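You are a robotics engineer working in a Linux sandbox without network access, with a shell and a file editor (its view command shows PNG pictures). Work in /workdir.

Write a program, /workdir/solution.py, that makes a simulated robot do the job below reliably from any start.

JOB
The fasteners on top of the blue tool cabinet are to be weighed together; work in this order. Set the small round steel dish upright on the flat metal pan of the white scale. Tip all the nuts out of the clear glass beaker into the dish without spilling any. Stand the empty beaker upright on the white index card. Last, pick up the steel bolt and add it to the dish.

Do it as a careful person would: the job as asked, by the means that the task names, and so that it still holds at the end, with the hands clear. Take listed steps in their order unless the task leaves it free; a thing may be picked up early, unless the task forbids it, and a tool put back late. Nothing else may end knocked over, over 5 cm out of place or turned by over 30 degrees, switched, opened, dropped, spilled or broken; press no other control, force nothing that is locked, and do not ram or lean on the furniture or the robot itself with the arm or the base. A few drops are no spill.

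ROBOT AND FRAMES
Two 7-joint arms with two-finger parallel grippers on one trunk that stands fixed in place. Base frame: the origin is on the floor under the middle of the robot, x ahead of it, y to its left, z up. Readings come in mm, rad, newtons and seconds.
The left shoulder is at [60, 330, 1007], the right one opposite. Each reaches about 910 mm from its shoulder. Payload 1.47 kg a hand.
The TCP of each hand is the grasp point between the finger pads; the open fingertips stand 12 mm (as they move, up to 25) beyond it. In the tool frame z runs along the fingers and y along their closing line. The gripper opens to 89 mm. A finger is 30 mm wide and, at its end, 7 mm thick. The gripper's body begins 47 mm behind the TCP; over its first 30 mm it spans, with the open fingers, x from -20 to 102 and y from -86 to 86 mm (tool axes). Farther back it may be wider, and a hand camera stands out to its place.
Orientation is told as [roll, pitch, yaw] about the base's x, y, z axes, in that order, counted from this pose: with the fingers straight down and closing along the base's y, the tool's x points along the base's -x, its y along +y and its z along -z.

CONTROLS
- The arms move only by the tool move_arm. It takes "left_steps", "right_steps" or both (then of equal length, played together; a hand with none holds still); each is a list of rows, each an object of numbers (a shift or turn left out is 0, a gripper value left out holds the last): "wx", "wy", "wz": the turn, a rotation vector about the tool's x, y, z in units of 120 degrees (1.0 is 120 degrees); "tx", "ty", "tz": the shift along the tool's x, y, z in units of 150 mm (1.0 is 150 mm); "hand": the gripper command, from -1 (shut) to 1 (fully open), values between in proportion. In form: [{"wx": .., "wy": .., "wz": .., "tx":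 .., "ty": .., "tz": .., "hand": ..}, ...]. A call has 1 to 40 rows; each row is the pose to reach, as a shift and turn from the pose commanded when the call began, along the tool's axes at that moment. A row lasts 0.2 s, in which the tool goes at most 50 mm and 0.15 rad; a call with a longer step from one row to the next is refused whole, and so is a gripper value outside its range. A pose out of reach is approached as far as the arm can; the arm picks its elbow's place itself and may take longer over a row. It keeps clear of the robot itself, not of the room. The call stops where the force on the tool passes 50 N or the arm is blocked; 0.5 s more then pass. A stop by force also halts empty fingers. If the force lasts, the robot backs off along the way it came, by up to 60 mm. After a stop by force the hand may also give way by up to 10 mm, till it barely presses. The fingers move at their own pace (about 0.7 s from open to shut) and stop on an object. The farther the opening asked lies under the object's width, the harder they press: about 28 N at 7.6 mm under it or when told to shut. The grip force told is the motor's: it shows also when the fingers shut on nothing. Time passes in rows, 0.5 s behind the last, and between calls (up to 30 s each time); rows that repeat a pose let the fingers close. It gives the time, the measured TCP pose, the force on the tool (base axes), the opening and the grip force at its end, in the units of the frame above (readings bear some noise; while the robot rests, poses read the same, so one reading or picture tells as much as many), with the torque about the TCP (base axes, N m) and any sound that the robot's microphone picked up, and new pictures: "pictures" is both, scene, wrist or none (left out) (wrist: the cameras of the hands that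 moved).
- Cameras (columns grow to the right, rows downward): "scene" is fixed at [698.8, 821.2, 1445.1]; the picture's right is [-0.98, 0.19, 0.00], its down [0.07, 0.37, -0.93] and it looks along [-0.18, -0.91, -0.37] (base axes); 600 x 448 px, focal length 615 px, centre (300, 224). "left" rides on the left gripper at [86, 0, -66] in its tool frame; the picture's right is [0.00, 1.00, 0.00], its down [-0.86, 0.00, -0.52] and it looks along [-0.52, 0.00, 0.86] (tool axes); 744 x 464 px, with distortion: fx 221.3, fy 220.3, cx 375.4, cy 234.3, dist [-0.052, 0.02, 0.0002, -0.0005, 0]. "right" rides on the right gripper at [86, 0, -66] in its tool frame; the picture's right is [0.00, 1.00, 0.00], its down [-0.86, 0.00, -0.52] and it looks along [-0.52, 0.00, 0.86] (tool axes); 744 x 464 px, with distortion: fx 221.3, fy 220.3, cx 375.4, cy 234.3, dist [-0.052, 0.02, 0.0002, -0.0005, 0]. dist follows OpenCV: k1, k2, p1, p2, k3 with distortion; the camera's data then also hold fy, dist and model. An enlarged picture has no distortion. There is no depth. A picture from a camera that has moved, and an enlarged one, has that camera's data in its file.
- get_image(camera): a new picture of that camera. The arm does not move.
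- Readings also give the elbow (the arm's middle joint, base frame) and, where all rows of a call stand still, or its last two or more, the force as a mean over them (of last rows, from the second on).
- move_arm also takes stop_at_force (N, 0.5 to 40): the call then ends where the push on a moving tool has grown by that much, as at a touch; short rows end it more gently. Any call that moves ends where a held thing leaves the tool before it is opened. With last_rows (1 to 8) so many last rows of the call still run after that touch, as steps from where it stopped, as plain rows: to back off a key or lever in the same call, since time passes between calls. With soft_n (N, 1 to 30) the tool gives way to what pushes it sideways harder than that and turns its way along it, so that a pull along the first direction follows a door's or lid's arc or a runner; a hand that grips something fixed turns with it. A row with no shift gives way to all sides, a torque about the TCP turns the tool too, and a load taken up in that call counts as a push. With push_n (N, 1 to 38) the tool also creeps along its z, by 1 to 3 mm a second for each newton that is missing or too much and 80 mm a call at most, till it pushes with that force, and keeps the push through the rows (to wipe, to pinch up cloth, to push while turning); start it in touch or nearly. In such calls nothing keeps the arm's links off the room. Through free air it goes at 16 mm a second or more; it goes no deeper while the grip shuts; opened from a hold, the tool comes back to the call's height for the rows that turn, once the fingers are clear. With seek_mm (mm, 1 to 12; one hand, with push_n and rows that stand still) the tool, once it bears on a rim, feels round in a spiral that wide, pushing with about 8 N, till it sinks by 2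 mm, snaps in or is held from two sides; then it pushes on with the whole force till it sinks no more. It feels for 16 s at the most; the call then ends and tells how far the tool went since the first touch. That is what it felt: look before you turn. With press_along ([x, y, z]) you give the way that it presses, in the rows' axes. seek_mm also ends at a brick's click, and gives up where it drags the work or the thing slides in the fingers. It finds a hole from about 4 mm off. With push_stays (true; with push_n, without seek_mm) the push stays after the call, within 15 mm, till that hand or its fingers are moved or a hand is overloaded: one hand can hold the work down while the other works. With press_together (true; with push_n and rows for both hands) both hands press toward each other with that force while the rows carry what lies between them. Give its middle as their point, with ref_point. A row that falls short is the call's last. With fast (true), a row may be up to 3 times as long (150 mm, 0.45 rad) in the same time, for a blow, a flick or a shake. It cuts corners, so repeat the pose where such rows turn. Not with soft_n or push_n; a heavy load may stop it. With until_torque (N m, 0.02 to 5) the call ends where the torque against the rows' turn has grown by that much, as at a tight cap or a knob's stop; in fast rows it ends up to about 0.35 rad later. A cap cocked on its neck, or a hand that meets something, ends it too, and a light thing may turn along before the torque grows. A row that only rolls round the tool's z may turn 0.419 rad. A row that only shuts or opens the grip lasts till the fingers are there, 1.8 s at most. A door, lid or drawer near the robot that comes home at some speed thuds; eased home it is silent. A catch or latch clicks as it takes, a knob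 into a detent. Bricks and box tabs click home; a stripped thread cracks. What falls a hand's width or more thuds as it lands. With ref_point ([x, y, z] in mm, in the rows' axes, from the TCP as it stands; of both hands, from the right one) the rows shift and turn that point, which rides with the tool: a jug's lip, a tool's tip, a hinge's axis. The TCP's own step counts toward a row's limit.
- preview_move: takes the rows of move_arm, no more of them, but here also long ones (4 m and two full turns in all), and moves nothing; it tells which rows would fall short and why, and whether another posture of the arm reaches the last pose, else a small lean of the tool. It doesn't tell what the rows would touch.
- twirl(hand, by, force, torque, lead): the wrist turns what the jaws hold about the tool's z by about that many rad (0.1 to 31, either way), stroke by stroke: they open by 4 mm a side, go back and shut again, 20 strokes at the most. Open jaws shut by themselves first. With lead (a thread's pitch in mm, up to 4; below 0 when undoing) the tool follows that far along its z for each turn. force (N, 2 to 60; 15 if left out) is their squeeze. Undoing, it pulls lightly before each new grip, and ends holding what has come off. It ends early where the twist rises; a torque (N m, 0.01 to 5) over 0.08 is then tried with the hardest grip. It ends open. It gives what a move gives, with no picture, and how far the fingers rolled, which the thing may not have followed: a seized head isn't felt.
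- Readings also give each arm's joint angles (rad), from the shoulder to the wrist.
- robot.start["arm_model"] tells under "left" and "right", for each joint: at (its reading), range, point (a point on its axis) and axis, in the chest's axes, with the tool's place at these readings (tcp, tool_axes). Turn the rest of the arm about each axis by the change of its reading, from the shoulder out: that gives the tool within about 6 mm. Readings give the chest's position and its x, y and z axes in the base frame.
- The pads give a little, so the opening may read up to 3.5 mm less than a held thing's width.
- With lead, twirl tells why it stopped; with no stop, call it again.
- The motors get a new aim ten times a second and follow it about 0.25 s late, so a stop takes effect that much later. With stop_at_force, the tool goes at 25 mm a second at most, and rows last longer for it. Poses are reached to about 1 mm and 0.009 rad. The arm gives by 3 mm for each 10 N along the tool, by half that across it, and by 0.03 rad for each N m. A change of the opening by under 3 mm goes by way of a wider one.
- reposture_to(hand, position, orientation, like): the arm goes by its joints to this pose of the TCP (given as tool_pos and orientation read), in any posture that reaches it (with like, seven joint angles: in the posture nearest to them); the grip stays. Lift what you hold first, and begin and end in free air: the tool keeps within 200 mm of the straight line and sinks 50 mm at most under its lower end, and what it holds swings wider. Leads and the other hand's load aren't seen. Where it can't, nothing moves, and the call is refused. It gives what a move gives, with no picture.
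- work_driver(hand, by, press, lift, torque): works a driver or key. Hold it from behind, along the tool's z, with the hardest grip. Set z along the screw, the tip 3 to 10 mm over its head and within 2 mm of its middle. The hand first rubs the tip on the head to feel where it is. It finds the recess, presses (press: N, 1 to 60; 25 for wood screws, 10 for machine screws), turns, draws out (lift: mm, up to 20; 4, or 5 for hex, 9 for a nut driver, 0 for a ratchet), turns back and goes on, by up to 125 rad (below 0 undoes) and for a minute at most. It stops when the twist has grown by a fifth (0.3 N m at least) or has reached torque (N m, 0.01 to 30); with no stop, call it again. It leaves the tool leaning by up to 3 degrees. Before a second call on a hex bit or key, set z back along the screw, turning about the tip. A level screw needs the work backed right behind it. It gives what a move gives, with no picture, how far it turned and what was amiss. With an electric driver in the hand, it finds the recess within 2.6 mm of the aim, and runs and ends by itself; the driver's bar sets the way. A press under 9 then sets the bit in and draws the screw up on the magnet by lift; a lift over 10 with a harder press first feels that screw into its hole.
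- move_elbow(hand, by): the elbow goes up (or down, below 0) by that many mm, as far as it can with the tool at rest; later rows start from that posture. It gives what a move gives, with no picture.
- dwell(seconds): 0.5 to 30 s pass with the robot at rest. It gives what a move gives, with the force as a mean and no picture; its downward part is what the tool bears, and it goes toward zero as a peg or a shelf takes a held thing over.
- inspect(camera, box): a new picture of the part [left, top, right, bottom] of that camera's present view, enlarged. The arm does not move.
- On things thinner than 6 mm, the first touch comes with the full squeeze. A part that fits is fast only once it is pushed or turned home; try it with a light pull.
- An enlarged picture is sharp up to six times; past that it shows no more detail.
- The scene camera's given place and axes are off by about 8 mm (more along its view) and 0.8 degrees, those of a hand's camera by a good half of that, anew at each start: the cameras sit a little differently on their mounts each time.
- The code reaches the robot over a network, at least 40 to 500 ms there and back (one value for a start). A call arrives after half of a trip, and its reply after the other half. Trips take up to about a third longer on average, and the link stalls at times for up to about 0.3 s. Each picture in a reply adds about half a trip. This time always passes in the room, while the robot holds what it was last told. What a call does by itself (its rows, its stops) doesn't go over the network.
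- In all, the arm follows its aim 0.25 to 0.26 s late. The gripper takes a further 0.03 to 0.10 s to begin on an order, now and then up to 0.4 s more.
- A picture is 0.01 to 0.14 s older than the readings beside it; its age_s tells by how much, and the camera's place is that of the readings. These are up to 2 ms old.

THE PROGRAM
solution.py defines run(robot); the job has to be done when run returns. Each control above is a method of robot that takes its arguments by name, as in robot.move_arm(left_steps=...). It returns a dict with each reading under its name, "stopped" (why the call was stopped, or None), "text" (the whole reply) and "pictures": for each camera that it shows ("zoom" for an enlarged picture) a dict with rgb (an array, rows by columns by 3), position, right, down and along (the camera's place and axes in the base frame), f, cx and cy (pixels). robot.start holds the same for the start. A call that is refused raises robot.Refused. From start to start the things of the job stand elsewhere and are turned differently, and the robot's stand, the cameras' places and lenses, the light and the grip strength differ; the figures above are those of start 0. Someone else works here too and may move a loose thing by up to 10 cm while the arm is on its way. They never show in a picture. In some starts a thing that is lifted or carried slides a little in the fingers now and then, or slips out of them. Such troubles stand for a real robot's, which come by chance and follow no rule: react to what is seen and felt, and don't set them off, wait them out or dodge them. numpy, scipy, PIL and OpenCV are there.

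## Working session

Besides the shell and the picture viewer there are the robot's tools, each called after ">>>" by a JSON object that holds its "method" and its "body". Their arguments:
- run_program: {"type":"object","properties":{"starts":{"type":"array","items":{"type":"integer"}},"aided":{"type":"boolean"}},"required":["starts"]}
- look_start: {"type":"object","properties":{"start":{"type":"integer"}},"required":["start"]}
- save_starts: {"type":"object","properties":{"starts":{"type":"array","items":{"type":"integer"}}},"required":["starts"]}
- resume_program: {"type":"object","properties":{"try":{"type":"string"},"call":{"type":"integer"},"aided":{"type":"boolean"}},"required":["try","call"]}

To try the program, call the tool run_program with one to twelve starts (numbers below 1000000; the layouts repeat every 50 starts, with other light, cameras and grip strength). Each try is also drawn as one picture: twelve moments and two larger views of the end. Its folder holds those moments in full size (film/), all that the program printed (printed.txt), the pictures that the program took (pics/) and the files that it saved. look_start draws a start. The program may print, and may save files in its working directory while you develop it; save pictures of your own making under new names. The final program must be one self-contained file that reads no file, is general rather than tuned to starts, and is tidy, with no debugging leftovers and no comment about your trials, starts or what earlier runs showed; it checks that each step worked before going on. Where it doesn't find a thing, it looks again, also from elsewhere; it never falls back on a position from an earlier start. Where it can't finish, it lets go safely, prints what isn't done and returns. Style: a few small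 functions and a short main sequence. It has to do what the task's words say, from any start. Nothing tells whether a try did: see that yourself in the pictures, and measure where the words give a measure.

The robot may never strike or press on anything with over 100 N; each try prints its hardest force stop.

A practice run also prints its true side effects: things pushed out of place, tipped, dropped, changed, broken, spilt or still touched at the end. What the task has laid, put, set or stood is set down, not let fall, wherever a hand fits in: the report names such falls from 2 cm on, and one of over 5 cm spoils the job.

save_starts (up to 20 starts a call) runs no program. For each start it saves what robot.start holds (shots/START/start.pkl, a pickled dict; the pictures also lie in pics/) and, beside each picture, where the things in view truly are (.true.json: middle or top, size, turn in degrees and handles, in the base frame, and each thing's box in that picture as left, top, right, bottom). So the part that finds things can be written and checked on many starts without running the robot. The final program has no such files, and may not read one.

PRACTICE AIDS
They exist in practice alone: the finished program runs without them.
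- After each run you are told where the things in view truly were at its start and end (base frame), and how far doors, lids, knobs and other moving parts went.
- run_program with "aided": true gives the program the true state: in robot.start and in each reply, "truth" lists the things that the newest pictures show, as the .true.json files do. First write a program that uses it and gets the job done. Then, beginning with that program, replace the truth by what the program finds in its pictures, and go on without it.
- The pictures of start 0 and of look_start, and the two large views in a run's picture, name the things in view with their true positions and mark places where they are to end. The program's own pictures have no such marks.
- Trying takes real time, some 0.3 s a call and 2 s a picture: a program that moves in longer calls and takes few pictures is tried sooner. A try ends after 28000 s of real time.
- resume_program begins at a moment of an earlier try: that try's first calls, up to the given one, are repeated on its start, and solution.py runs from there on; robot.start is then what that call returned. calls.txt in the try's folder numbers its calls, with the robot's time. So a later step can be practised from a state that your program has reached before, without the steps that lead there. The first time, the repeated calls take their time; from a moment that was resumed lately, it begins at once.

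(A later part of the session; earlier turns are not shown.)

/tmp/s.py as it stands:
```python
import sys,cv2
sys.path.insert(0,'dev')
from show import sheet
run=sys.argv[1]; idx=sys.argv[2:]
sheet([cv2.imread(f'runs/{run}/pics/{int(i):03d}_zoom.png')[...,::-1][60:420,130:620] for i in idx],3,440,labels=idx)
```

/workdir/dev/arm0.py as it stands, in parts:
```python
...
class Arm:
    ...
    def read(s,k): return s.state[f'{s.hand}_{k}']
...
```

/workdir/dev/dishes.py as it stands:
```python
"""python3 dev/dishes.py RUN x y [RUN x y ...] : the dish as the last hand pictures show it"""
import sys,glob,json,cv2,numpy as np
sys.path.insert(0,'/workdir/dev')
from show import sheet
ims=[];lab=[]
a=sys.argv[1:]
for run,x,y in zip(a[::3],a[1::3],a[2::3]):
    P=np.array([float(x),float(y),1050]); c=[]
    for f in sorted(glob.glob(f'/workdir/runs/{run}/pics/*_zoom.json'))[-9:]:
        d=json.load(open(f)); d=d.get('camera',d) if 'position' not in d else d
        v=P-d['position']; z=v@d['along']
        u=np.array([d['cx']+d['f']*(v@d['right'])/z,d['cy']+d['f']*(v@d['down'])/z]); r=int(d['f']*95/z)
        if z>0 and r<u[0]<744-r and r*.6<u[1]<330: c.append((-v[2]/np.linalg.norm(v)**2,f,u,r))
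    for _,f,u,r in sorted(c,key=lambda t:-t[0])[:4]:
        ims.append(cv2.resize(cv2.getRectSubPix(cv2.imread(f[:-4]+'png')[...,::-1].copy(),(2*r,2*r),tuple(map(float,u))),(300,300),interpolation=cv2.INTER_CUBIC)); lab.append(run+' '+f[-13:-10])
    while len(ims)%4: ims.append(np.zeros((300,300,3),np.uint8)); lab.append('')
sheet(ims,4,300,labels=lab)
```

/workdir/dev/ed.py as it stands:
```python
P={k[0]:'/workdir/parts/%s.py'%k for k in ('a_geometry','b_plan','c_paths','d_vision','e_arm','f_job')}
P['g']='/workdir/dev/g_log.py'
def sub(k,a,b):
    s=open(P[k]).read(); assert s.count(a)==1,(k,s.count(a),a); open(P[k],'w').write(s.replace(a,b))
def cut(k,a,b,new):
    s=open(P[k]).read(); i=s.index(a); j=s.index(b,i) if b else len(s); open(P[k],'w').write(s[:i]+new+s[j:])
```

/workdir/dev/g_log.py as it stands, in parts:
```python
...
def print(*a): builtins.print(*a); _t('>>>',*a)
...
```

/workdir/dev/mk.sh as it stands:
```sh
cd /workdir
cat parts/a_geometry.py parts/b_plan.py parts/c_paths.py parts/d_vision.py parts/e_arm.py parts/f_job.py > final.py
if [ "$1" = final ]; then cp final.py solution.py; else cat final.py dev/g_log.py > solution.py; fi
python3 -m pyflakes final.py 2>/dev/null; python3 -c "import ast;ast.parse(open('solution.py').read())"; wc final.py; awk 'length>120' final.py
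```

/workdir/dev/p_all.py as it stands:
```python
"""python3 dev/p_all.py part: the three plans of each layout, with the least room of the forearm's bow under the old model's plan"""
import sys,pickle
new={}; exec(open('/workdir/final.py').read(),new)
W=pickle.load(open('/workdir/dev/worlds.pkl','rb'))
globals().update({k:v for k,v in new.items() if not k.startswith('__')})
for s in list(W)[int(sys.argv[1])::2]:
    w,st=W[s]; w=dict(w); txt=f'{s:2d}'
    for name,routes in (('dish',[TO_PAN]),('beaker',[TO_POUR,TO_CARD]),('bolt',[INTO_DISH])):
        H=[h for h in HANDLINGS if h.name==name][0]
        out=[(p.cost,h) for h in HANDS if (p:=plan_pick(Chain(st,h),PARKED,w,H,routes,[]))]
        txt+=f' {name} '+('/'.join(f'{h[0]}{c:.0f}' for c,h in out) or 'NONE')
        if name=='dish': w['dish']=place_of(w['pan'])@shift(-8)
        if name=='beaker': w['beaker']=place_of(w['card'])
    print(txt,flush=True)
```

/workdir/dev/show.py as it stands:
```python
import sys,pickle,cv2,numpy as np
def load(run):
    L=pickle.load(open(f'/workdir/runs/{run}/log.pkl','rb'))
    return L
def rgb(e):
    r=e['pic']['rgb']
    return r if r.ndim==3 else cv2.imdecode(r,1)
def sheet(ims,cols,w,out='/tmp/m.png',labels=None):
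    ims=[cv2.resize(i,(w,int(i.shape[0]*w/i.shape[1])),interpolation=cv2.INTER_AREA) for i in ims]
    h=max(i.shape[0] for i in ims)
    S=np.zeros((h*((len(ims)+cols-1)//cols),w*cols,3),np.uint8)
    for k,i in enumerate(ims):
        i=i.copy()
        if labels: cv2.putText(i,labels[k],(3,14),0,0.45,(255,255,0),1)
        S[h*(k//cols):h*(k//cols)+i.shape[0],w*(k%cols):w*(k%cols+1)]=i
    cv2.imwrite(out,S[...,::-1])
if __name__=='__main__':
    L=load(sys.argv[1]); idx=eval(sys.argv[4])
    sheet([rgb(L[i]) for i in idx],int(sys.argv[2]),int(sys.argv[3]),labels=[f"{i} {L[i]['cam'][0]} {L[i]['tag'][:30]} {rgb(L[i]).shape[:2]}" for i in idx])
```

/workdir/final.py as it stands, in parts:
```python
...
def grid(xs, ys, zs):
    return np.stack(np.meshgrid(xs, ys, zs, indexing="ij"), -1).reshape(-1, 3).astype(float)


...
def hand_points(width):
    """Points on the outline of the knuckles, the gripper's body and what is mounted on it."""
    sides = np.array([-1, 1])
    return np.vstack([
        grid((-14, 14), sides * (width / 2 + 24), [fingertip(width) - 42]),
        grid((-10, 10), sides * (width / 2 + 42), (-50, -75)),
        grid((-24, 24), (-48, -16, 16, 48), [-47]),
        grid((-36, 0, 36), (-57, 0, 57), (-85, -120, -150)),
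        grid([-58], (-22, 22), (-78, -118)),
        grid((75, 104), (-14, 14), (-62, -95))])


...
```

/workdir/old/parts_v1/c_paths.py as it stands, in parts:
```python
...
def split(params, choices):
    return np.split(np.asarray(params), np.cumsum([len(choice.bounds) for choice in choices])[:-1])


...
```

View /tmp/m.png

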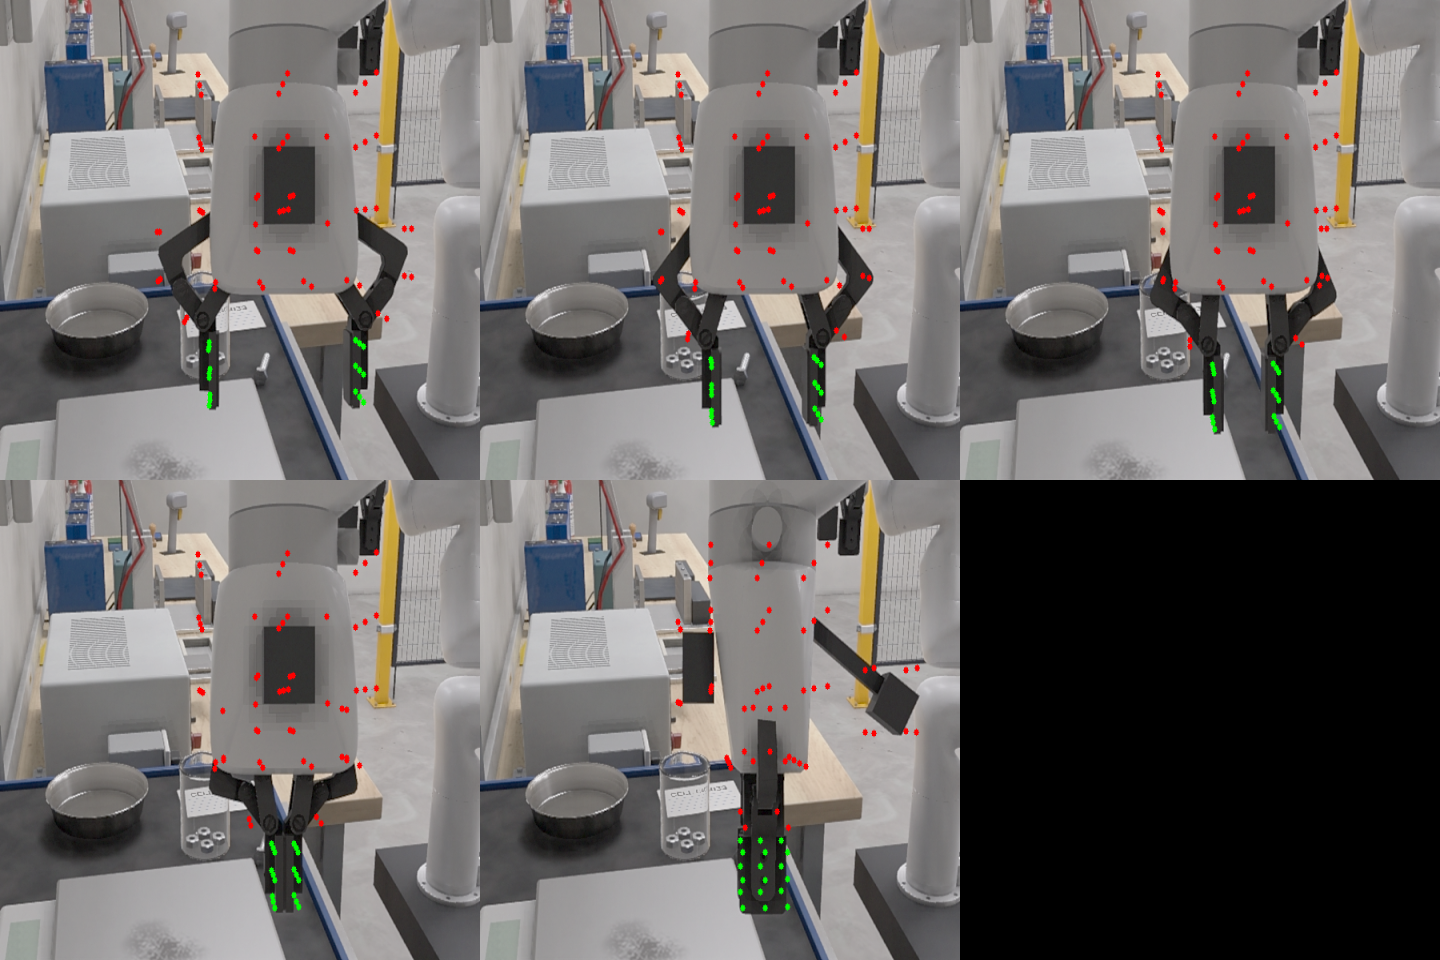

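```bash
cd /workdir && python3 - <<'E'
exec(open('dev/ed.py').read())
sub('b','grid((-10, 10), sides * (width / 2 + 42), (-50, -75)),','grid((-8, 8), sides * (51 + 0.39 * width), np.array([-30, -42]) - width / 3),')
E
cat parts/[a-f]_*.py > final.py; cp /tmp/pa0.txt /tmp/pb0.txt; cp /tmp/pa1.txt /tmp/pb1.txt; export OMP_NUM_THREADS=1; (timeout 570 python3 dev/p_all.py 0 > /tmp/pa0.txt &) ; timeout 570 python3 dev/p_all.py 1 > /tmp/pa1.txt; sleep 8; python3 - <<'E'
import re
def rd(*fs):
    d={}
    for f in fs:
        for l in open(f):
            t=l.split(); d[int(t[0])]={t[i]:min([int(v) for v in re.findall(r'\d+',t[i+1])] or [999]) for i in (1,3,5)}
    return d
a,b=rd('/tmp/pb0.txt','/tmp/pb1.txt'),rd('/tmp/pa0.txt','/tmp/pa1.txt'); print(len(a),len(b))
for s in sorted(b):
    ch={k:(a[s][k],b[s][k]) for k in a[s] if abs(a[s][k]-b[s][k])>6}
    if ch: print(s,ch)
E
```

```text
50 50
7 {'bolt': (11, 29)}
17 {'bolt': (25, 38)}
22 {'bolt': (21, 40)}
44 {'bolt': (17, 33)}
49 {'bolt': (14, 29)}
```

```bash
cd /workdir && export OMP_NUM_THREADS=1; (timeout 560 python3 dev/p_wall.py final.py 22 5 > /tmp/x1.txt &); timeout 560 python3 dev/p_wall.py final.py 18 0 > /tmp/x0.txt; sleep 20; cat /tmp/w0.txt /tmp/w1.txt > /tmp/w.txt; cat /tmp/x0.txt /tmp/x1.txt > /tmp/x.txt; grep -c NONE /tmp/w.txt /tmp/x.txt; paste <(cut -c1-42 /tmp/w.txt) <(cut -c31-42 /tmp/x.txt) | awk '{a=substr($0,31,4); n=split($0,p,"\t"); if (a!=substr(p[2],1,4)) print}'
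```

```text
/tmp/w.txt:8
/tmp/x.txt:8
```

```bash
cd /workdir && sh dev/mk.sh final && cp final.py old/final_v6.py && cp -r parts old/parts_v6 && md5sum solution.py && diff old/final_v5.py old/final_v6.py
```

```text
 1218  7020 56675 final.py
148d29ab1c3116ff97f7dfa0f07f51dd  solution.py
202c202
<         grid((-10, 10), sides * (width / 2 + 42), (-50, -75)),
---
>         grid((-8, 8), sides * (51 + 0.39 * width), np.array([-30, -42]) - width / 3),
823c823
<     """Whether the bolt lies in the dish."""
---
>     """Whether the bolt lies in the dish, level or with one end on a nut."""
826c826,827
<     return sweep(pictures, OUTLINES["bolt"], dish @ shift(z=DISH_FLOOR + 2) @ poses[fits], 1)[0] > 0.68
---
>     level = dish @ shift(z=DISH_FLOOR + 2) @ poses[fits]
>     return any(sweep(pictures, OUTLINES["bolt"], level @ turn(Y, tilt), 1)[0] > 0.65 for tilt in (0, -17, 17))
```

>>> {"method": "run_program", "body": {"starts": [374,375,376,377,378,379,380,381,382,383,384,385]}}

```text
start 374: the program ran to its end; ended at 203 s after 120 calls; force stops 0; side effects: none; picture: runs/040_start374/film.png
truly, at the start (base frame, mm): steel parts dish middle [748.0, -166.0, 981.0], turned 48.0 degrees; bench scale pan top [621.0, 140.0, 1030.0], turned -90.0 degrees; lab beaker middle [541.0, -162.0, 1007.0], turned 90.0 degrees; card top [619.0, -324.0, 962.0], turned 176.0 degrees; bolt middle [438.0, 149.0, 969.0], turned 137.0 degrees; nut dish top [748.0, -166.0, 974.0], turned 48.0 degrees; index card middle [619.0, -324.0, 961.0], turned 0.0 degrees
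truly, at the end (base frame, mm): steel parts dish middle [618.0, 141.0, 1051.0], turned 85.0 degrees; bench scale pan top [621.0, 140.0, 1030.0], turned -90.0 degrees; lab beaker middle [618.0, -323.0, 1010.0], turned 54.0 degrees; nut middle [595.0, 168.0, 1048.0], turned -76.0 degrees; nut middle [592.0, 170.0, 1056.0], turned -117.0 degrees; nut middle [576.0, 175.0, 1052.0], turned -67.0 degrees; nut middle [586.0, 145.0, 1048.0], turned 146.0 degrees; card top [619.0, -323.0, 962.0], turned 176.0 degrees; bolt middle [621.0, 140.0, 1053.0], turned 143.0 degrees; nut dish top [618.0, 141.0, 1044.0], turned 85.0 degrees; insulating tape middle [248.0, -590.0, 869.0], turned -90.0 degrees; tester power switch middle [476.0, -605.0, 910.0], turned to -30.0 degrees (shut -30.0, open 30.0); cell tester plug middle [536.0, -495.0, 916.0], turned -90.0 degrees; tester mode dial middle [477.0, -697.0, 910.0], turned to -66.0 degrees (shut -66.0, open 66.0)
truly, parts that move: tester power switch turns from -30 (shut) to 30 (open) degrees: -30 at the start, -30 to -30 on the way, -30 at the end; tester mode dial turns from -66 (shut) to 66 (open) degrees: -66 at the start, -66 to -66 on the way, -66 at the end; scale power key slides from 0 (shut) to 2 (open) mm: -0 at the start, -0 to -0 on the way, -0 at the end; scale tare key slides from 0 (shut) to 2 (open) mm: -0 at the start, -0 to -0 on the way, -0 at the end; top tool cabinet drawer slides from 0 (shut) to 375 (open) mm: 0 at the start, 0 to 0 on the way, 0 at the end; first aid cabinet door turns from 0 (shut) to 105 (open) degrees: 0 at the start, 0 to 0 on the way, 0 at the end; second tool cabinet drawer slides from 0 (shut) to 375 (open) mm: 0 at the start, 0 to 0 on the way, 0 at the end; third tool cabinet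 drawer slides from 0 (shut) to 375 (open) mm: 0 at the start, 0 to 0 on the way, 0 at the end

start 375: the program ran to its end; ended at 216 s after 120 calls; force stops 0; side effects: none; picture: runs/040_start375/film.png
truly, at the start (base frame, mm): steel parts dish middle [790.0, -147.0, 981.0], turned 12.0 degrees; bench scale pan top [707.0, 190.0, 1030.0], turned -90.0 degrees; lab beaker middle [627.0, -112.0, 1007.0], turned 90.0 degrees; card top [572.0, -228.0, 962.0], turned -170.0 degrees; bolt middle [519.0, 195.0, 969.0], turned 117.0 degrees; nut dish top [790.0, -147.0, 974.0], turned 12.0 degrees; index card middle [572.0, -228.0, 961.0], turned 14.0 degrees
truly, at the end (base frame, mm): steel parts dish middle [706.0, 188.0, 1051.0], turned 5.0 degrees; bench scale pan top [707.0, 190.0, 1030.0], turned -90.0 degrees; lab beaker middle [570.0, -228.0, 1010.0], turned 67.0 degrees; nut middle [732.0, 173.0, 1048.0], turned 23.0 degrees; nut middle [688.0, 143.0, 1048.0], turned -57.0 degrees; nut middle [705.0, 162.0, 1048.0], turned -92.0 degrees; card top [572.0, -228.0, 962.0], turned -170.0 degrees; bolt middle [713.0, 194.0, 1055.0], turned 100.0 degrees; nut dish top [706.0, 188.0, 1044.0], turned 5.0 degrees; insulating tape middle [298.0, -540.0, 869.0], turned -90.0 degrees; tester power switch middle [526.0, -555.0, 910.0], turned to -30.0 degrees (shut -30.0, open 30.0); marker pen middle [268.0, -750.0, 869.0], turned -82.0 degrees; tester mode dial middle [527.0, -647.0, 910.0], turned to -66.0 degrees (shut -66.0, open 66.0); cell tester plug middle [586.0, -445.0, 916.0], turned -90.0 degrees
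truly, parts that move: tester power switch turns from -30 (shut) to 30 (open) degrees: -30 at the start, -30 to -30 on the way, -30 at the end; tester mode dial turns from -66 (shut) to 66 (open) degrees: -66 at the start, -66 to -66 on the way, -66 at the end; top tool cabinet drawer slides from 0 (shut) to 375 (open) mm: 0 at the start, 0 to 0 on the way, 0 at the end; scale power key slides from 0 (shut) to 2 (open) mm: -0 at the start, -0 to -0 on the way, -0 at the end; scale tare key slides from 0 (shut) to 2 (open) mm: -0 at the start, -0 to -0 on the way, -0 at the end; first aid cabinet door turns from 0 (shut) to 105 (open) degrees: 0 at the start, 0 to 0 on the way, 0 at the end; second tool cabinet drawer slides from 0 (shut) to 375 (open) mm: 0 at the start, 0 to 0 on the way, 0 at the end; third tool cabinet drawer slides from 0 (shut) to 375 (open) mm: 0 at the start, 0 to 0 on the way, 0 at the end

start 376: the program ran to its end; ended at 236 s after 120 calls; force stops 0; side effects: none; picture: runs/040_start376/film.png
truly, at the start (base frame, mm): steel parts dish middle [810.0, -23.0, 981.0], turned 167.0 degrees; bench scale pan top [653.0, 240.0, 1030.0], turned -90.0 degrees; lab beaker middle [573.0, -62.0, 1007.0], turned 90.0 degrees; card top [648.0, -191.0, 962.0], turned -16.0 degrees; bolt middle [642.0, -64.0, 969.0], turned 99.0 degrees; nut dish top [810.0, -23.0, 974.0], turned 167.0 degrees
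truly, at the end (base frame, mm): steel parts dish middle [654.0, 238.0, 1051.0], turned 170.0 degrees; bench scale pan top [653.0, 240.0, 1030.0], turned -90.0 degrees; lab beaker middle [648.0, -192.0, 1010.0], turned 66.0 degrees; nut middle [648.0, 189.0, 1048.0], turned -17.0 degrees; nut middle [651.0, 192.0, 1056.0], turned -76.0 degrees; nut middle [668.0, 189.0, 1048.0], turned 171.0 degrees; nut middle [649.0, 208.0, 1052.0], turned -34.0 degrees; card top [648.0, -191.0, 962.0], turned -16.0 degrees; bolt middle [655.0, 235.0, 1053.0], turned 116.0 degrees; nut dish top [654.0, 238.0, 1044.0], turned 170.0 degrees; insulating tape middle [298.0, -490.0, 869.0], turned -90.0 degrees; marker pen middle [268.0, -700.0, 869.0], turned -82.0 degrees; tester power switch middle [526.0, -505.0, 910.0], turned to -30.0 degrees (shut -30.0, open 30.0); tester mode dial middle [527.0, -597.0, 910.0], turned to -66.0 degrees (shut -66.0, open 66.0); tester start button middle [531.0, -675.0, 910.0], slid to -0.0 (shut 0.0, open 4.0)
truly, parts that move: tester power switch turns from -30 (shut) to 30 (open) degrees: -30 at the start, -30 to -30 on the way, -30 at the end; tester mode dial turns from -66 (shut) to 66 (open) degrees: -66 at the start, -66 to -66 on the way, -66 at the end; tester start button slides from 0 (shut) to 4 (open) mm: -0 at the start, -0 to -0 on the way, -0 at the end; scale power key slides from 0 (shut) to 2 (open) mm: -0 at the start, -0 to -0 on the way, -0 at the end; scale tare key slides from 0 (shut) to 2 (open) mm: -0 at the start, -0 to -0 on the way, -0 at the end; top tool cabinet drawer slides from 0 (shut) to 375 (open) mm: 0 at the start, 0 to 0 on the way, 0 at the end; first aid cabinet door turns from 0 (shut) to 105 (open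) degrees: 0 at the start, 0 to 0 on the way, 0 at the end; second tool cabinet drawer slides from 0 (shut) to 375 (open) mm: 0 at the start, 0 to 0 on the way, 0 at the end

start 377: the program ran to its end; ended at 292 s after 154 calls; force stops 0; side effects: none; picture: runs/040_start377/film.png
truly, at the start (base frame, mm): steel parts dish middle [795.0, -140.0, 981.0], turned -86.0 degrees; bench scale pan top [704.0, 190.0, 1030.0], turned -90.0 degrees; lab beaker middle [624.0, -112.0, 1007.0], turned 90.0 degrees; card top [599.0, -206.0, 962.0], turned 175.0 degrees; bolt middle [495.0, -4.0, 969.0], turned -32.0 degrees; nut dish top [795.0, -140.0, 974.0], turned -86.0 degrees; index card middle [599.0, -206.0, 961.0], turned -1.0 degrees
truly, at the end (base frame, mm): steel parts dish middle [700.0, 184.0, 1051.0], turned -73.0 degrees; bench scale pan top [704.0, 190.0, 1030.0], turned -90.0 degrees; lab beaker middle [595.0, -205.0, 1010.0], turned 66.0 degrees; nut middle [742.0, 199.0, 1048.0], turned 55.0 degrees; nut middle [677.0, 150.0, 1052.0], turned 92.0 degrees; nut middle [708.0, 135.0, 1048.0], turned 160.0 degrees; nut middle [712.0, 152.0, 1048.0], turned -16.0 degrees; card top [599.0, -206.0, 962.0], turned 175.0 degrees; bolt middle [695.0, 191.0, 1052.0], turned 32.0 degrees; nut dish top [700.0, 184.0, 1044.0], turned -73.0 degrees; insulating tape middle [298.0, -540.0, 869.0], turned -90.0 degrees; tester power switch middle [526.0, -555.0, 910.0], turned to -30.0 degrees (shut -30.0, open 30.0); marker pen middle [268.0, -750.0, 869.0], turned -82.0 degrees; tester mode dial middle [527.0, -647.0, 910.0], turned to -66.0 degrees (shut -66.0, open 66.0); cell tester plug middle [586.0, -445.0, 916.0], turned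 -90.0 degrees
truly, parts that move: tester power switch turns from -30 (shut) to 30 (open) degrees: -30 at the start, -30 to -30 on the way, -30 at the end; tester mode dial turns from -66 (shut) to 66 (open) degrees: -66 at the start, -66 to -66 on the way, -66 at the end; top tool cabinet drawer slides from 0 (shut) to 375 (open) mm: 0 at the start, 0 to 0 on the way, 0 at the end; scale power key slides from 0 (shut) to 2 (open) mm: -0 at the start, -0 to -0 on the way, -0 at the end; scale tare key slides from 0 (shut) to 2 (open) mm: -0 at the start, -0 to -0 on the way, -0 at the end; first aid cabinet door turns from 0 (shut) to 105 (open) degrees: 0 at the start, 0 to 0 on the way, 0 at the end; second tool cabinet drawer slides from 0 (shut) to 375 (open) mm: 0 at the start, 0 to 0 on the way, 0 at the end; third tool cabinet drawer slides from 0 (shut) to 375 (open) mm: 0 at the start, 0 to 0 on the way, 0 at the end
Looking again: the beaker has slid too far down in the fingers
Looking again: the beaker is not between the fingers

start 378: the program ran to its end; ended at 208 s after 120 calls; force stops 0; side effects: none; picture: runs/040_start378/film.png
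truly, at the start (base frame, mm): steel parts dish middle [776.0, -198.0, 981.0], turned 145.0 degrees; bench scale pan top [668.0, 190.0, 1030.0], turned -90.0 degrees; lab beaker middle [588.0, -112.0, 1007.0], turned 90.0 degrees; card top [552.0, -236.0, 962.0], turned -44.0 degrees; bolt middle [496.0, 13.0, 969.0], turned -177.0 degrees; nut dish top [776.0, -198.0, 974.0], turned 145.0 degrees; index card middle [552.0, -236.0, 961.0], turned 140.0 degrees
truly, at the end (base frame, mm): steel parts dish middle [665.0, 181.0, 1051.0], turned 177.0 degrees; bench scale pan top [668.0, 190.0, 1030.0], turned -90.0 degrees; lab beaker middle [550.0, -237.0, 1010.0], turned 90.0 degrees; nut middle [639.0, 142.0, 1048.0], turned -92.0 degrees; nut middle [624.0, 170.0, 1052.0], turned -13.0 degrees; nut middle [653.0, 130.0, 1048.0], turned -5.0 degrees; nut middle [679.0, 136.0, 1048.0], turned 84.0 degrees; card top [552.0, -236.0, 962.0], turned -44.0 degrees; bolt middle [666.0, 181.0, 1053.0], turned 158.0 degrees; nut dish top [665.0, 181.0, 1044.0], turned 177.0 degrees; insulating tape middle [298.0, -540.0, 869.0], turned -90.0 degrees; tester power switch middle [526.0, -555.0, 910.0], turned to -30.0 degrees (shut -30.0, open 30.0); marker pen middle [268.0, -750.0, 869.0], turned -82.0 degrees; tester mode dial middle [526.0, -647.0, 910.0], turned to -66.0 degrees (shut -66.0, open 66.0); cell tester plug middle [586.0, -445.0, 916.0], turned -90.0 degrees
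truly, parts that move: tester power switch turns from -30 (shut) to 30 (open) degrees: -30 at the start, -30 to -30 on the way, -30 at the end; tester mode dial turns from -66 (shut) to 66 (open) degrees: -66 at the start, -66 to -66 on the way, -66 at the end; scale power key slides from 0 (shut) to 2 (open) mm: -0 at the start, -0 to -0 on the way, -0 at the end; scale tare key slides from 0 (shut) to 2 (open) mm: -0 at the start, -0 to -0 on the way, -0 at the end; top tool cabinet drawer slides from 0 (shut) to 375 (open) mm: 0 at the start, 0 to 0 on the way, 0 at the end; first aid cabinet door turns from 0 (shut) to 105 (open) degrees: 0 at the start, 0 to 0 on the way, 0 at the end; second tool cabinet drawer slides from 0 (shut) to 375 (open) mm: 0 at the start, 0 to 0 on the way, 0 at the end; third tool cabinet drawer slides from 0 (shut) to 375 (open) mm: 0 at the start, 0 to 0 on the way, 0 at the end

start 379: the program ran to its end; ended at 272 s after 146 calls; force stops 0; side effects: none; picture: runs/040_start379/film.png
truly, at the start (base frame, mm): steel parts dish middle [822.0, -94.0, 981.0], turned 82.0 degrees; bench scale pan top [706.0, 190.0, 1030.0], turned -90.0 degrees; lab beaker middle [626.0, -112.0, 1007.0], turned 90.0 degrees; card top [645.0, -239.0, 962.0], turned 177.0 degrees; bolt middle [468.0, 169.0, 969.0], turned -108.0 degrees; nut dish top [822.0, -94.0, 974.0], turned 82.0 degrees
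truly, at the end (base frame, mm): steel parts dish middle [705.0, 184.0, 1051.0], turned 87.0 degrees; bench scale pan top [706.0, 190.0, 1030.0], turned -90.0 degrees; lab beaker middle [645.0, -240.0, 1010.0], turned 90.0 degrees; nut middle [680.0, 228.0, 1048.0], turned 147.0 degrees; nut middle [730.0, 214.0, 1048.0], turned 148.0 degrees; nut middle [717.0, 234.0, 1048.0], turned 156.0 degrees; nut middle [704.0, 227.0, 1052.0], turned 100.0 degrees; card top [645.0, -239.0, 962.0], turned 178.0 degrees; bolt middle [688.0, 178.0, 1049.0], turned -47.0 degrees; nut dish top [705.0, 184.0, 1044.0], turned 87.0 degrees; insulating tape middle [298.0, -540.0, 869.0], turned -90.0 degrees; tester power switch middle [526.0, -555.0, 910.0], turned to -30.0 degrees (shut -30.0, open 30.0); marker pen middle [268.0, -750.0, 869.0], turned -82.0 degrees; tester mode dial middle [526.0, -647.0, 910.0], turned to -66.0 degrees (shut -66.0, open 66.0); cell tester plug middle [586.0, -445.0, 916.0], turned -90.0 degrees
truly, parts that move: tester power switch turns from -30 (shut) to 30 (open) degrees: -30 at the start, -30 to -30 on the way, -30 at the end; tester mode dial turns from -66 (shut) to 66 (open) degrees: -66 at the start, -66 to -66 on the way, -66 at the end; top tool cabinet drawer slides from 0 (shut) to 375 (open) mm: 0 at the start, 0 to 0 on the way, 0 at the end; scale power key slides from 0 (shut) to 2 (open) mm: -0 at the start, -0 to -0 on the way, -0 at the end; scale tare key slides from 0 (shut) to 2 (open) mm: -0 at the start, -0 to -0 on the way, -0 at the end; first aid cabinet door turns from 0 (shut) to 105 (open) degrees: 0 at the start, 0 to 0 on the way, 0 at the end; second tool cabinet drawer slides from 0 (shut) to 375 (open) mm: 0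 at the start, 0 to 0 on the way, 0 at the end; third tool cabinet drawer slides from 0 (shut) to 375 (open) mm: 0 at the start, 0 to 0 on the way, 0 at the end
Looking again: the bolt is not to be seen where it should be

start 380: the program ran to its end; ended at 203 s after 122 calls; force stops 0; side effects: none; picture: runs/040_start380/film.png
truly, at the start (base frame, mm): steel parts dish middle [763.0, -110.0, 981.0], turned 175.0 degrees; bench scale pan top [558.0, 177.0, 1031.0], turned -90.0 degrees; lab beaker middle [478.0, -125.0, 1007.0], turned 90.0 degrees; card top [567.0, -239.0, 962.0], turned -2.0 degrees; bolt middle [516.0, 9.0, 969.0], turned 8.0 degrees; nut dish top [763.0, -110.0, 974.0], turned 175.0 degrees; bench scale middle [590.0, 177.0, 996.0], turned 90.0 degrees
truly, at the end (base frame, mm): steel parts dish middle [558.0, 176.0, 1052.0], turned -150.0 degrees; bench scale pan top [558.0, 177.0, 1031.0], turned -90.0 degrees; lab beaker middle [564.0, -239.0, 1010.0], turned 71.0 degrees; nut middle [506.0, 164.0, 1053.0], turned 116.0 degrees; nut middle [554.0, 157.0, 1049.0], turned 7.0 degrees; nut middle [542.0, 131.0, 1053.0], turned 169.0 degrees; nut middle [553.0, 137.0, 1053.0], turned -22.0 degrees; card top [567.0, -239.0, 962.0], turned -2.0 degrees; bolt middle [562.0, 176.0, 1054.0], turned 122.0 degrees; nut dish top [558.0, 176.0, 1045.0], turned -150.0 degrees; insulating tape middle [248.0, -590.0, 869.0], turned -90.0 degrees; tester power switch middle [476.0, -605.0, 910.0], turned to -30.0 degrees (shut -30.0, open 30.0); cell tester plug middle [536.0, -495.0, 916.0], turned -90.0 degrees; tester mode dial middle [477.0, -697.0, 910.0], turned to -66.0 degrees (shut -66.0, open 66.0);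 marker pen middle [218.0, -800.0, 869.0], turned -82.0 degrees
truly, parts that move: tester power switch turns from -30 (shut) to 30 (open) degrees: -30 at the start, -30 to -30 on the way, -30 at the end; tester mode dial turns from -66 (shut) to 66 (open) degrees: -66 at the start, -66 to -66 on the way, -66 at the end; scale power key slides from 0 (shut) to 2 (open) mm: -0 at the start, -0 to -0 on the way, -0 at the end; scale tare key slides from 0 (shut) to 2 (open) mm: -0 at the start, -0 to -0 on the way, -0 at the end; top tool cabinet drawer slides from 0 (shut) to 375 (open) mm: 0 at the start, 0 to 0 on the way, 0 at the end; first aid cabinet door turns from 0 (shut) to 105 (open) degrees: 0 at the start, 0 to 0 on the way, 0 at the end; second tool cabinet drawer slides from 0 (shut) to 375 (open) mm: 0 at the start, 0 to 0 on the way, 0 at the end; third tool cabinet drawer slides from 0 (shut) to 375 (open) mm: 0 at the start, 0 to 0 on the way, 0 at the end

start 381: the program ran to its end; ended at 257 s after 120 calls; force stops 0; side effects: none; picture: runs/040_start381/film.png
truly, at the start (base frame, mm): steel parts dish middle [771.0, -101.0, 981.0], turned 92.0 degrees; bench scale pan top [714.0, 140.0, 1031.0], turned -90.0 degrees; lab beaker middle [634.0, -162.0, 1007.0], turned 90.0 degrees; card top [760.0, -290.0, 962.0], turned 83.0 degrees; bolt middle [542.0, 120.0, 969.0], turned 135.0 degrees; nut dish top [771.0, -101.0, 974.0], turned 92.0 degrees
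truly, at the end (base frame, mm): steel parts dish middle [710.0, 131.0, 1052.0], turned 83.0 degrees; bench scale pan top [714.0, 140.0, 1031.0], turned -90.0 degrees; lab beaker middle [758.0, -289.0, 1010.0], turned 91.0 degrees; nut middle [725.0, 111.0, 1049.0], turned 4.0 degrees; nut middle [724.0, 94.0, 1057.0], turned -104.0 degrees; nut middle [716.0, 89.0, 1049.0], turned -23.0 degrees; nut middle [675.0, 95.0, 1053.0], turned 20.0 degrees; card top [760.0, -290.0, 962.0], turned 82.0 degrees; bolt middle [702.0, 132.0, 1053.0], turned 100.0 degrees; nut dish top [710.0, 131.0, 1045.0], turned 83.0 degrees; insulating tape middle [298.0, -590.0, 869.0], turned -90.0 degrees; tester power switch middle [526.0, -605.0, 910.0], turned to -30.0 degrees (shut -30.0, open 30.0); cell tester plug middle [586.0, -495.0, 916.0], turned -90.0 degrees; tester mode dial middle [526.0, -697.0, 910.0], turned to -66.0 degrees (shut -66.0, open 66.0); marker pen middle [268.0, -800.0, 869.0], turned -82.0 degrees
truly, parts that move: tester power switch turns from -30 (shut) to 30 (open) degrees: -30 at the start, -30 to -30 on the way, -30 at the end; tester mode dial turns from -66 (shut) to 66 (open) degrees: -66 at the start, -66 to -66 on the way, -66 at the end; scale power key slides from 0 (shut) to 2 (open) mm: -0 at the start, -0 to -0 on the way, -0 at the end; top tool cabinet drawer slides from 0 (shut) to 375 (open) mm: 0 at the start, 0 to 0 on the way, 0 at the end; scale tare key slides from 0 (shut) to 2 (open) mm: -0 at the start, -0 to -0 on the way, -0 at the end; first aid cabinet door turns from 0 (shut) to 105 (open) degrees: 0 at the start, 0 to 0 on the way, 0 at the end; second tool cabinet drawer slides from 0 (shut) to 375 (open) mm: 0 at the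 start, 0 to 0 on the way, 0 at the end; third tool cabinet drawer slides from 0 (shut) to 375 (open) mm: 0 at the start, 0 to 0 on the way, 0 at the end

start 382: the program ran to its end; ended at 429 s after 222 calls; force stops 0; side effects: none; picture: runs/040_start382/film.png
truly, at the start (base frame, mm): steel parts dish middle [699.0, -132.0, 981.0], turned -10.0 degrees; bench scale pan top [568.0, 290.0, 1030.0], turned -90.0 degrees; lab beaker middle [488.0, -12.0, 1007.0], turned 90.0 degrees; card top [488.0, -130.0, 962.0], turned -94.0 degrees; bolt middle [583.0, 34.0, 969.0], turned -30.0 degrees; nut dish top [699.0, -132.0, 974.0], turned -10.0 degrees; index card middle [488.0, -130.0, 961.0], turned 90.0 degrees; bench scale middle [600.0, 290.0, 995.0], turned 90.0 degrees; cell tester plug middle [586.0, -345.0, 916.0], turned -90.0 degrees
truly, at the end (base frame, mm): steel parts dish middle [562.0, 290.0, 1051.0], turned 0.0 degrees; bench scale pan top [568.0, 290.0, 1030.0], turned -90.0 degrees; lab beaker middle [489.0, -131.0, 1010.0], turned 105.0 degrees; nut middle [582.0, 244.0, 1048.0], turned -23.0 degrees; nut middle [539.0, 247.0, 1048.0], turned 156.0 degrees; nut middle [561.0, 243.0, 1048.0], turned 48.0 degrees; nut middle [567.0, 258.0, 1048.0], turned -10.0 degrees; card top [488.0, -130.0, 962.0], turned -94.0 degrees; bolt middle [563.0, 286.0, 1050.0], turned 169.0 degrees; nut dish top [562.0, 290.0, 1044.0], turned 0.0 degrees; insulating tape middle [298.0, -440.0, 869.0], turned -90.0 degrees; marker pen middle [268.0, -650.0, 869.0], turned -82.0 degrees; tester mode dial middle [527.0, -547.0, 910.0], turned to -66.0 degrees (shut -66.0, open 66.0); tester power switch middle [526.0, -455.0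, 910.0], turned to -30.0 degrees (shut -30.0, open 30.0); tester start button middle [531.0, -625.0, 910.0], slid to -0.0 (shut 0.0, open 4.0); tester print button middle [531.0, -675.0, 910.0], slid to -0.0 (shut 0.0, open 4.0)
truly, parts that move: tester mode dial turns from -66 (shut) to 66 (open) degrees: -66 at the start, -66 to -66 on the way, -66 at the end; tester power switch turns from -30 (shut) to 30 (open) degrees: -30 at the start, -30 to -30 on the way, -30 at the end; tester start button slides from 0 (shut) to 4 (open) mm: -0 at the start, -0 to -0 on the way, -0 at the end; tester print button slides from 0 (shut) to 4 (open) mm: -0 at the start, -0 to -0 on the way, -0 at the end; scale power key slides from 0 (shut) to 2 (open) mm: -0 at the start, -0 to -0 on the way, -0 at the end; scale tare key slides from 0 (shut) to 2 (open) mm: -0 at the start, -0 to -0 on the way, -0 at the end; top tool cabinet drawer slides from 0 (shut) to 375 (open) mm: 0 at the start, 0 to 0 on the way, 0 at the end; first aid cabinet door turns from 0 (shut) to 105 (open) degrees: 0 at the start, 0 to 0 on the way, 0 at the end
Looking again: the beaker has slid too far down in the fingers
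Looking again: the bolt is not between the fingers
Looking again: the bolt is not between the fingers

start 383: the program ran to its end; ended at 237 s after 122 calls; force stops 0; side effects: none; picture: runs/040_start383/film.png
truly, at the start (base frame, mm): steel parts dish middle [747.0, -198.0, 981.0], turned 97.0 degrees; bench scale pan top [688.0, 190.0, 1030.0], turned -90.0 degrees; lab beaker middle [608.0, -112.0, 1007.0], turned 90.0 degrees; card top [564.0, -235.0, 962.0], turned 8.0 degrees; bolt middle [729.0, -7.0, 969.0], turned 66.0 degrees; nut dish top [747.0, -198.0, 974.0], turned 97.0 degrees; index card middle [564.0, -235.0, 961.0], turned -168.0 degrees
truly, at the end (base frame, mm): steel parts dish middle [682.0, 180.0, 1051.0], turned 126.0 degrees; bench scale pan top [688.0, 190.0, 1030.0], turned -90.0 degrees; lab beaker middle [561.0, -235.0, 1010.0], turned 67.0 degrees; nut middle [658.0, 134.0, 1048.0], turned -28.0 degrees; nut middle [717.0, 170.0, 1048.0], turned -141.0 degrees; nut middle [678.0, 128.0, 1052.0], turned 80.0 degrees; nut middle [674.0, 143.0, 1052.0], turned 37.0 degrees; card top [564.0, -235.0, 962.0], turned 8.0 degrees; bolt middle [682.0, 182.0, 1053.0], turned 44.0 degrees; nut dish top [682.0, 180.0, 1044.0], turned 126.0 degrees; insulating tape middle [298.0, -540.0, 869.0], turned -90.0 degrees; tester power switch middle [526.0, -555.0, 910.0], turned to -30.0 degrees (shut -30.0, open 30.0); marker pen middle [268.0, -750.0, 869.0], turned -82.0 degrees; tester mode dial middle [527.0, -647.0, 910.0], turned to -66.0 degrees (shut -66.0, open 66.0); cell tester plug middle [586.0, -445.0, 916.0], turned -90.0 degrees
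truly, parts that move: tester power switch turns from -30 (shut) to 30 (open) degrees: -30 at the start, -30 to -30 on the way, -30 at the end; tester mode dial turns from -66 (shut) to 66 (open) degrees: -66 at the start, -66 to -66 on the way, -66 at the end; scale power key slides from 0 (shut) to 2 (open) mm: -0 at the start, -0 to -0 on the way, -0 at the end; scale tare key slides from 0 (shut) to 2 (open) mm: -0 at the start, -0 to -0 on the way, -0 at the end; top tool cabinet drawer slides from 0 (shut) to 375 (open) mm: 0 at the start, 0 to 0 on the way, 0 at the end; first aid cabinet door turns from 0 (shut) to 105 (open) degrees: 0 at the start, 0 to 0 on the way, 0 at the end; second tool cabinet drawer slides from 0 (shut) to 375 (open) mm: 0 at the start, 0 to 0 on the way, 0 at the end; third tool cabinet drawer slides from 0 (shut) to 375 (open) mm: 0 at the start, 0 to 0 on the way, 0 at the end

start 384: the program ran to its end; ended at 268 s after 151 calls; force stops 0; side effects: none; picture: runs/040_start384/film.png
truly, at the start (base frame, mm): steel parts dish middle [785.0, -18.0, 981.0], turned 165.0 degrees; bench scale pan top [675.0, 290.0, 1030.0], turned -90.0 degrees; lab beaker middle [595.0, -12.0, 1007.0], turned 90.0 degrees; card top [766.0, -152.0, 962.0], turned -2.0 degrees; bolt middle [631.0, 69.0, 969.0], turned 126.0 degrees; nut dish top [785.0, -18.0, 974.0], turned 165.0 degrees
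truly, at the end (base frame, mm): steel parts dish middle [677.0, 292.0, 1051.0], turned 177.0 degrees; bench scale pan top [675.0, 290.0, 1030.0], turned -90.0 degrees; lab beaker middle [767.0, -154.0, 1010.0], turned 123.0 degrees; nut middle [656.0, 309.0, 1048.0], turned 132.0 degrees; nut middle [663.0, 340.0, 1052.0], turned -84.0 degrees; nut middle [681.0, 292.0, 1048.0], turned -129.0 degrees; card top [766.0, -152.0, 962.0], turned -2.0 degrees; bolt middle [681.0, 296.0, 1057.0], turned 64.0 degrees; nut dish top [677.0, 292.0, 1044.0], turned 177.0 degrees; insulating tape middle [298.0, -440.0, 869.0], turned -90.0 degrees; marker pen middle [268.0, -650.0, 869.0], turned -82.0 degrees; tester mode dial middle [527.0, -547.0, 910.0], turned to -66.0 degrees (shut -66.0, open 66.0); tester power switch middle [526.0, -455.0, 910.0], turned to -30.0 degrees (shut -30.0, open 30.0); tester start button middle [531.0, -625.0, 910.0], slid to -0.0 (shut 0.0, open 4.0); tester print button middle [531.0, -675.0, 910.0], slid to -0.0 (shut 0.0, open 4.0)
truly, parts that move: tester mode dial turns from -66 (shut) to 66 (open) degrees: -66 at the start, -66 to -66 on the way, -66 at the end; tester power switch turns from -30 (shut) to 30 (open) degrees: -30 at the start, -30 to -30 on the way, -30 at the end; tester start button slides from 0 (shut) to 4 (open) mm: -0 at the start, -0 to -0 on the way, -0 at the end; tester print button slides from 0 (shut) to 4 (open) mm: -0 at the start, -0 to -0 on the way, -0 at the end; scale power key slides from 0 (shut) to 2 (open) mm: -0 at the start, -0 to -0 on the way, -0 at the end; top tool cabinet drawer slides from 0 (shut) to 375 (open) mm: 0 at the start, 0 to 0 on the way, 0 at the end; scale tare key slides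 from 0 (shut) to 2 (open) mm: -0 at the start, -0 to -0 on the way, -0 at the end; first aid cabinet door turns from 0 (shut) to 105 (open) degrees: 0 at the start, 0 to 0 on the way, 0 at the end
Looking again: the bolt is not between the fingers

start 385: the program ran to its end; ended at 254 s after 142 calls; force stops 0; side effects: none; picture: runs/040_start385/film.png
truly, at the start (base frame, mm): steel parts dish middle [794.0, -141.0, 981.0], turned -93.0 degrees; bench scale pan top [688.0, 290.0, 1030.0], turned -90.0 degrees; lab beaker middle [608.0, -12.0, 1007.0], turned 90.0 degrees; card top [548.0, -145.0, 962.0], turned -12.0 degrees; bolt middle [491.0, 183.0, 969.0], turned 179.0 degrees; nut dish top [794.0, -141.0, 974.0], turned -93.0 degrees; index card middle [548.0, -145.0, 961.0], turned 172.0 degrees; cell tester plug middle [586.0, -345.0, 916.0], turned -90.0 degrees
truly, at the end (base frame, mm): steel parts dish middle [686.0, 291.0, 1051.0], turned -80.0 degrees; bench scale pan top [688.0, 290.0, 1030.0], turned -90.0 degrees; lab beaker middle [547.0, -145.0, 1010.0], turned 81.0 degrees; nut middle [641.0, 312.0, 1048.0], turned 7.0 degrees; nut middle [660.0, 314.0, 1052.0], turned -48.0 degrees; nut middle [691.0, 321.0, 1048.0], turned -177.0 degrees; card top [548.0, -145.0, 962.0], turned -13.0 degrees; bolt middle [687.0, 293.0, 1053.0], turned 178.0 degrees; nut dish top [686.0, 291.0, 1044.0], turned -80.0 degrees; insulating tape middle [298.0, -440.0, 869.0], turned -90.0 degrees; marker pen middle [268.0, -650.0, 869.0], turned -82.0 degrees; tester mode dial middle [526.0, -547.0, 910.0], turned to -66.0 degrees (shut -66.0, open 66.0); tester power switch middle [526.0, -455.0, 910.0], turned to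 -30.0 degrees (shut -30.0, open 30.0); tester start button middle [531.0, -625.0, 910.0], slid to -0.0 (shut 0.0, open 4.0); tester print button middle [531.0, -675.0, 910.0], slid to -0.0 (shut 0.0, open 4.0)
truly, parts that move: tester mode dial turns from -66 (shut) to 66 (open) degrees: -66 at the start, -66 to -66 on the way, -66 at the end; tester power switch turns from -30 (shut) to 30 (open) degrees: -30 at the start, -30 to -30 on the way, -30 at the end; tester start button slides from 0 (shut) to 4 (open) mm: -0 at the start, -0 to -0 on the way, -0 at the end; tester print button slides from 0 (shut) to 4 (open) mm: -0 at the start, -0 to -0 on the way, -0 at the end; top tool cabinet drawer slides from 0 (shut) to 375 (open) mm: 0 at the start, 0 to 0 on the way, 0 at the end; scale power key slides from 0 (shut) to 2 (open) mm: -0 at the start, -0 to -0 on the way, -0 at the end; scale tare key slides from 0 (shut) to 2 (open) mm: -0 at the start, -0 to -0 on the way, -0 at the end; first aid cabinet door turns from 0 (shut) to 105 (open) degrees: 0 at the start, 0 to 0 on the way, 0 at the end
Looking again: the dish is no longer where it was
```

```bash
cd /workdir && md5sum solution.py old/final_v6.py && python3 dev/dishes.py 040_start375 706 188 040_start384 677 292 040_start385 686 291
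```

```text
148d29ab1c3116ff97f7dfa0f07f51dd  solution.py
148d29ab1c3116ff97f7dfa0f07f51dd  old/final_v6.py
```

View /tmp/m.png

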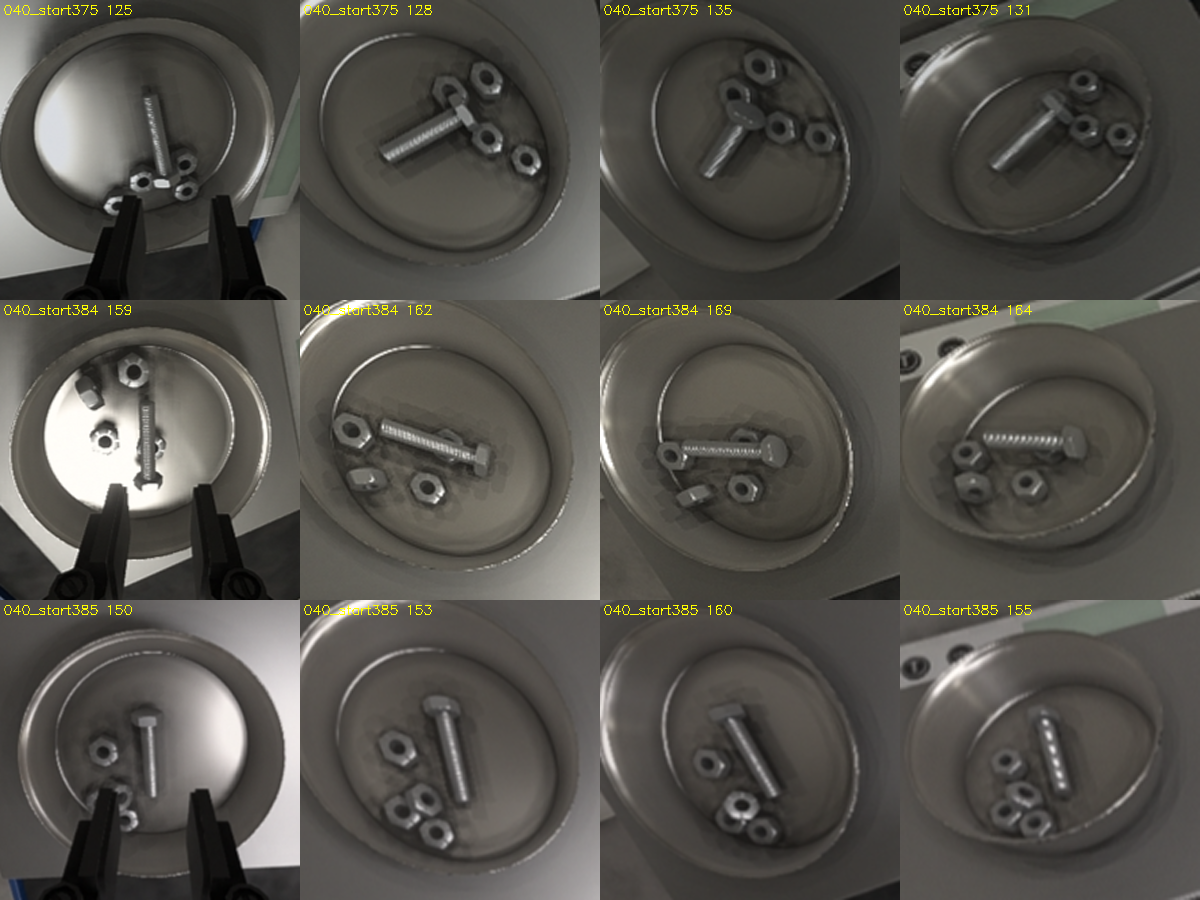

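```bash
cd /workdir && md5sum solution.py old/final_v6.py && wc -l solution.py && ls
```

```text
148d29ab1c3116ff97f7dfa0f07f51dd  solution.py
148d29ab1c3116ff97f7dfa0f07f51dd  old/final_v6.py
1218 solution.py
dev
final.py
old
parts
pics
runs
shots
solution.py
start0
```

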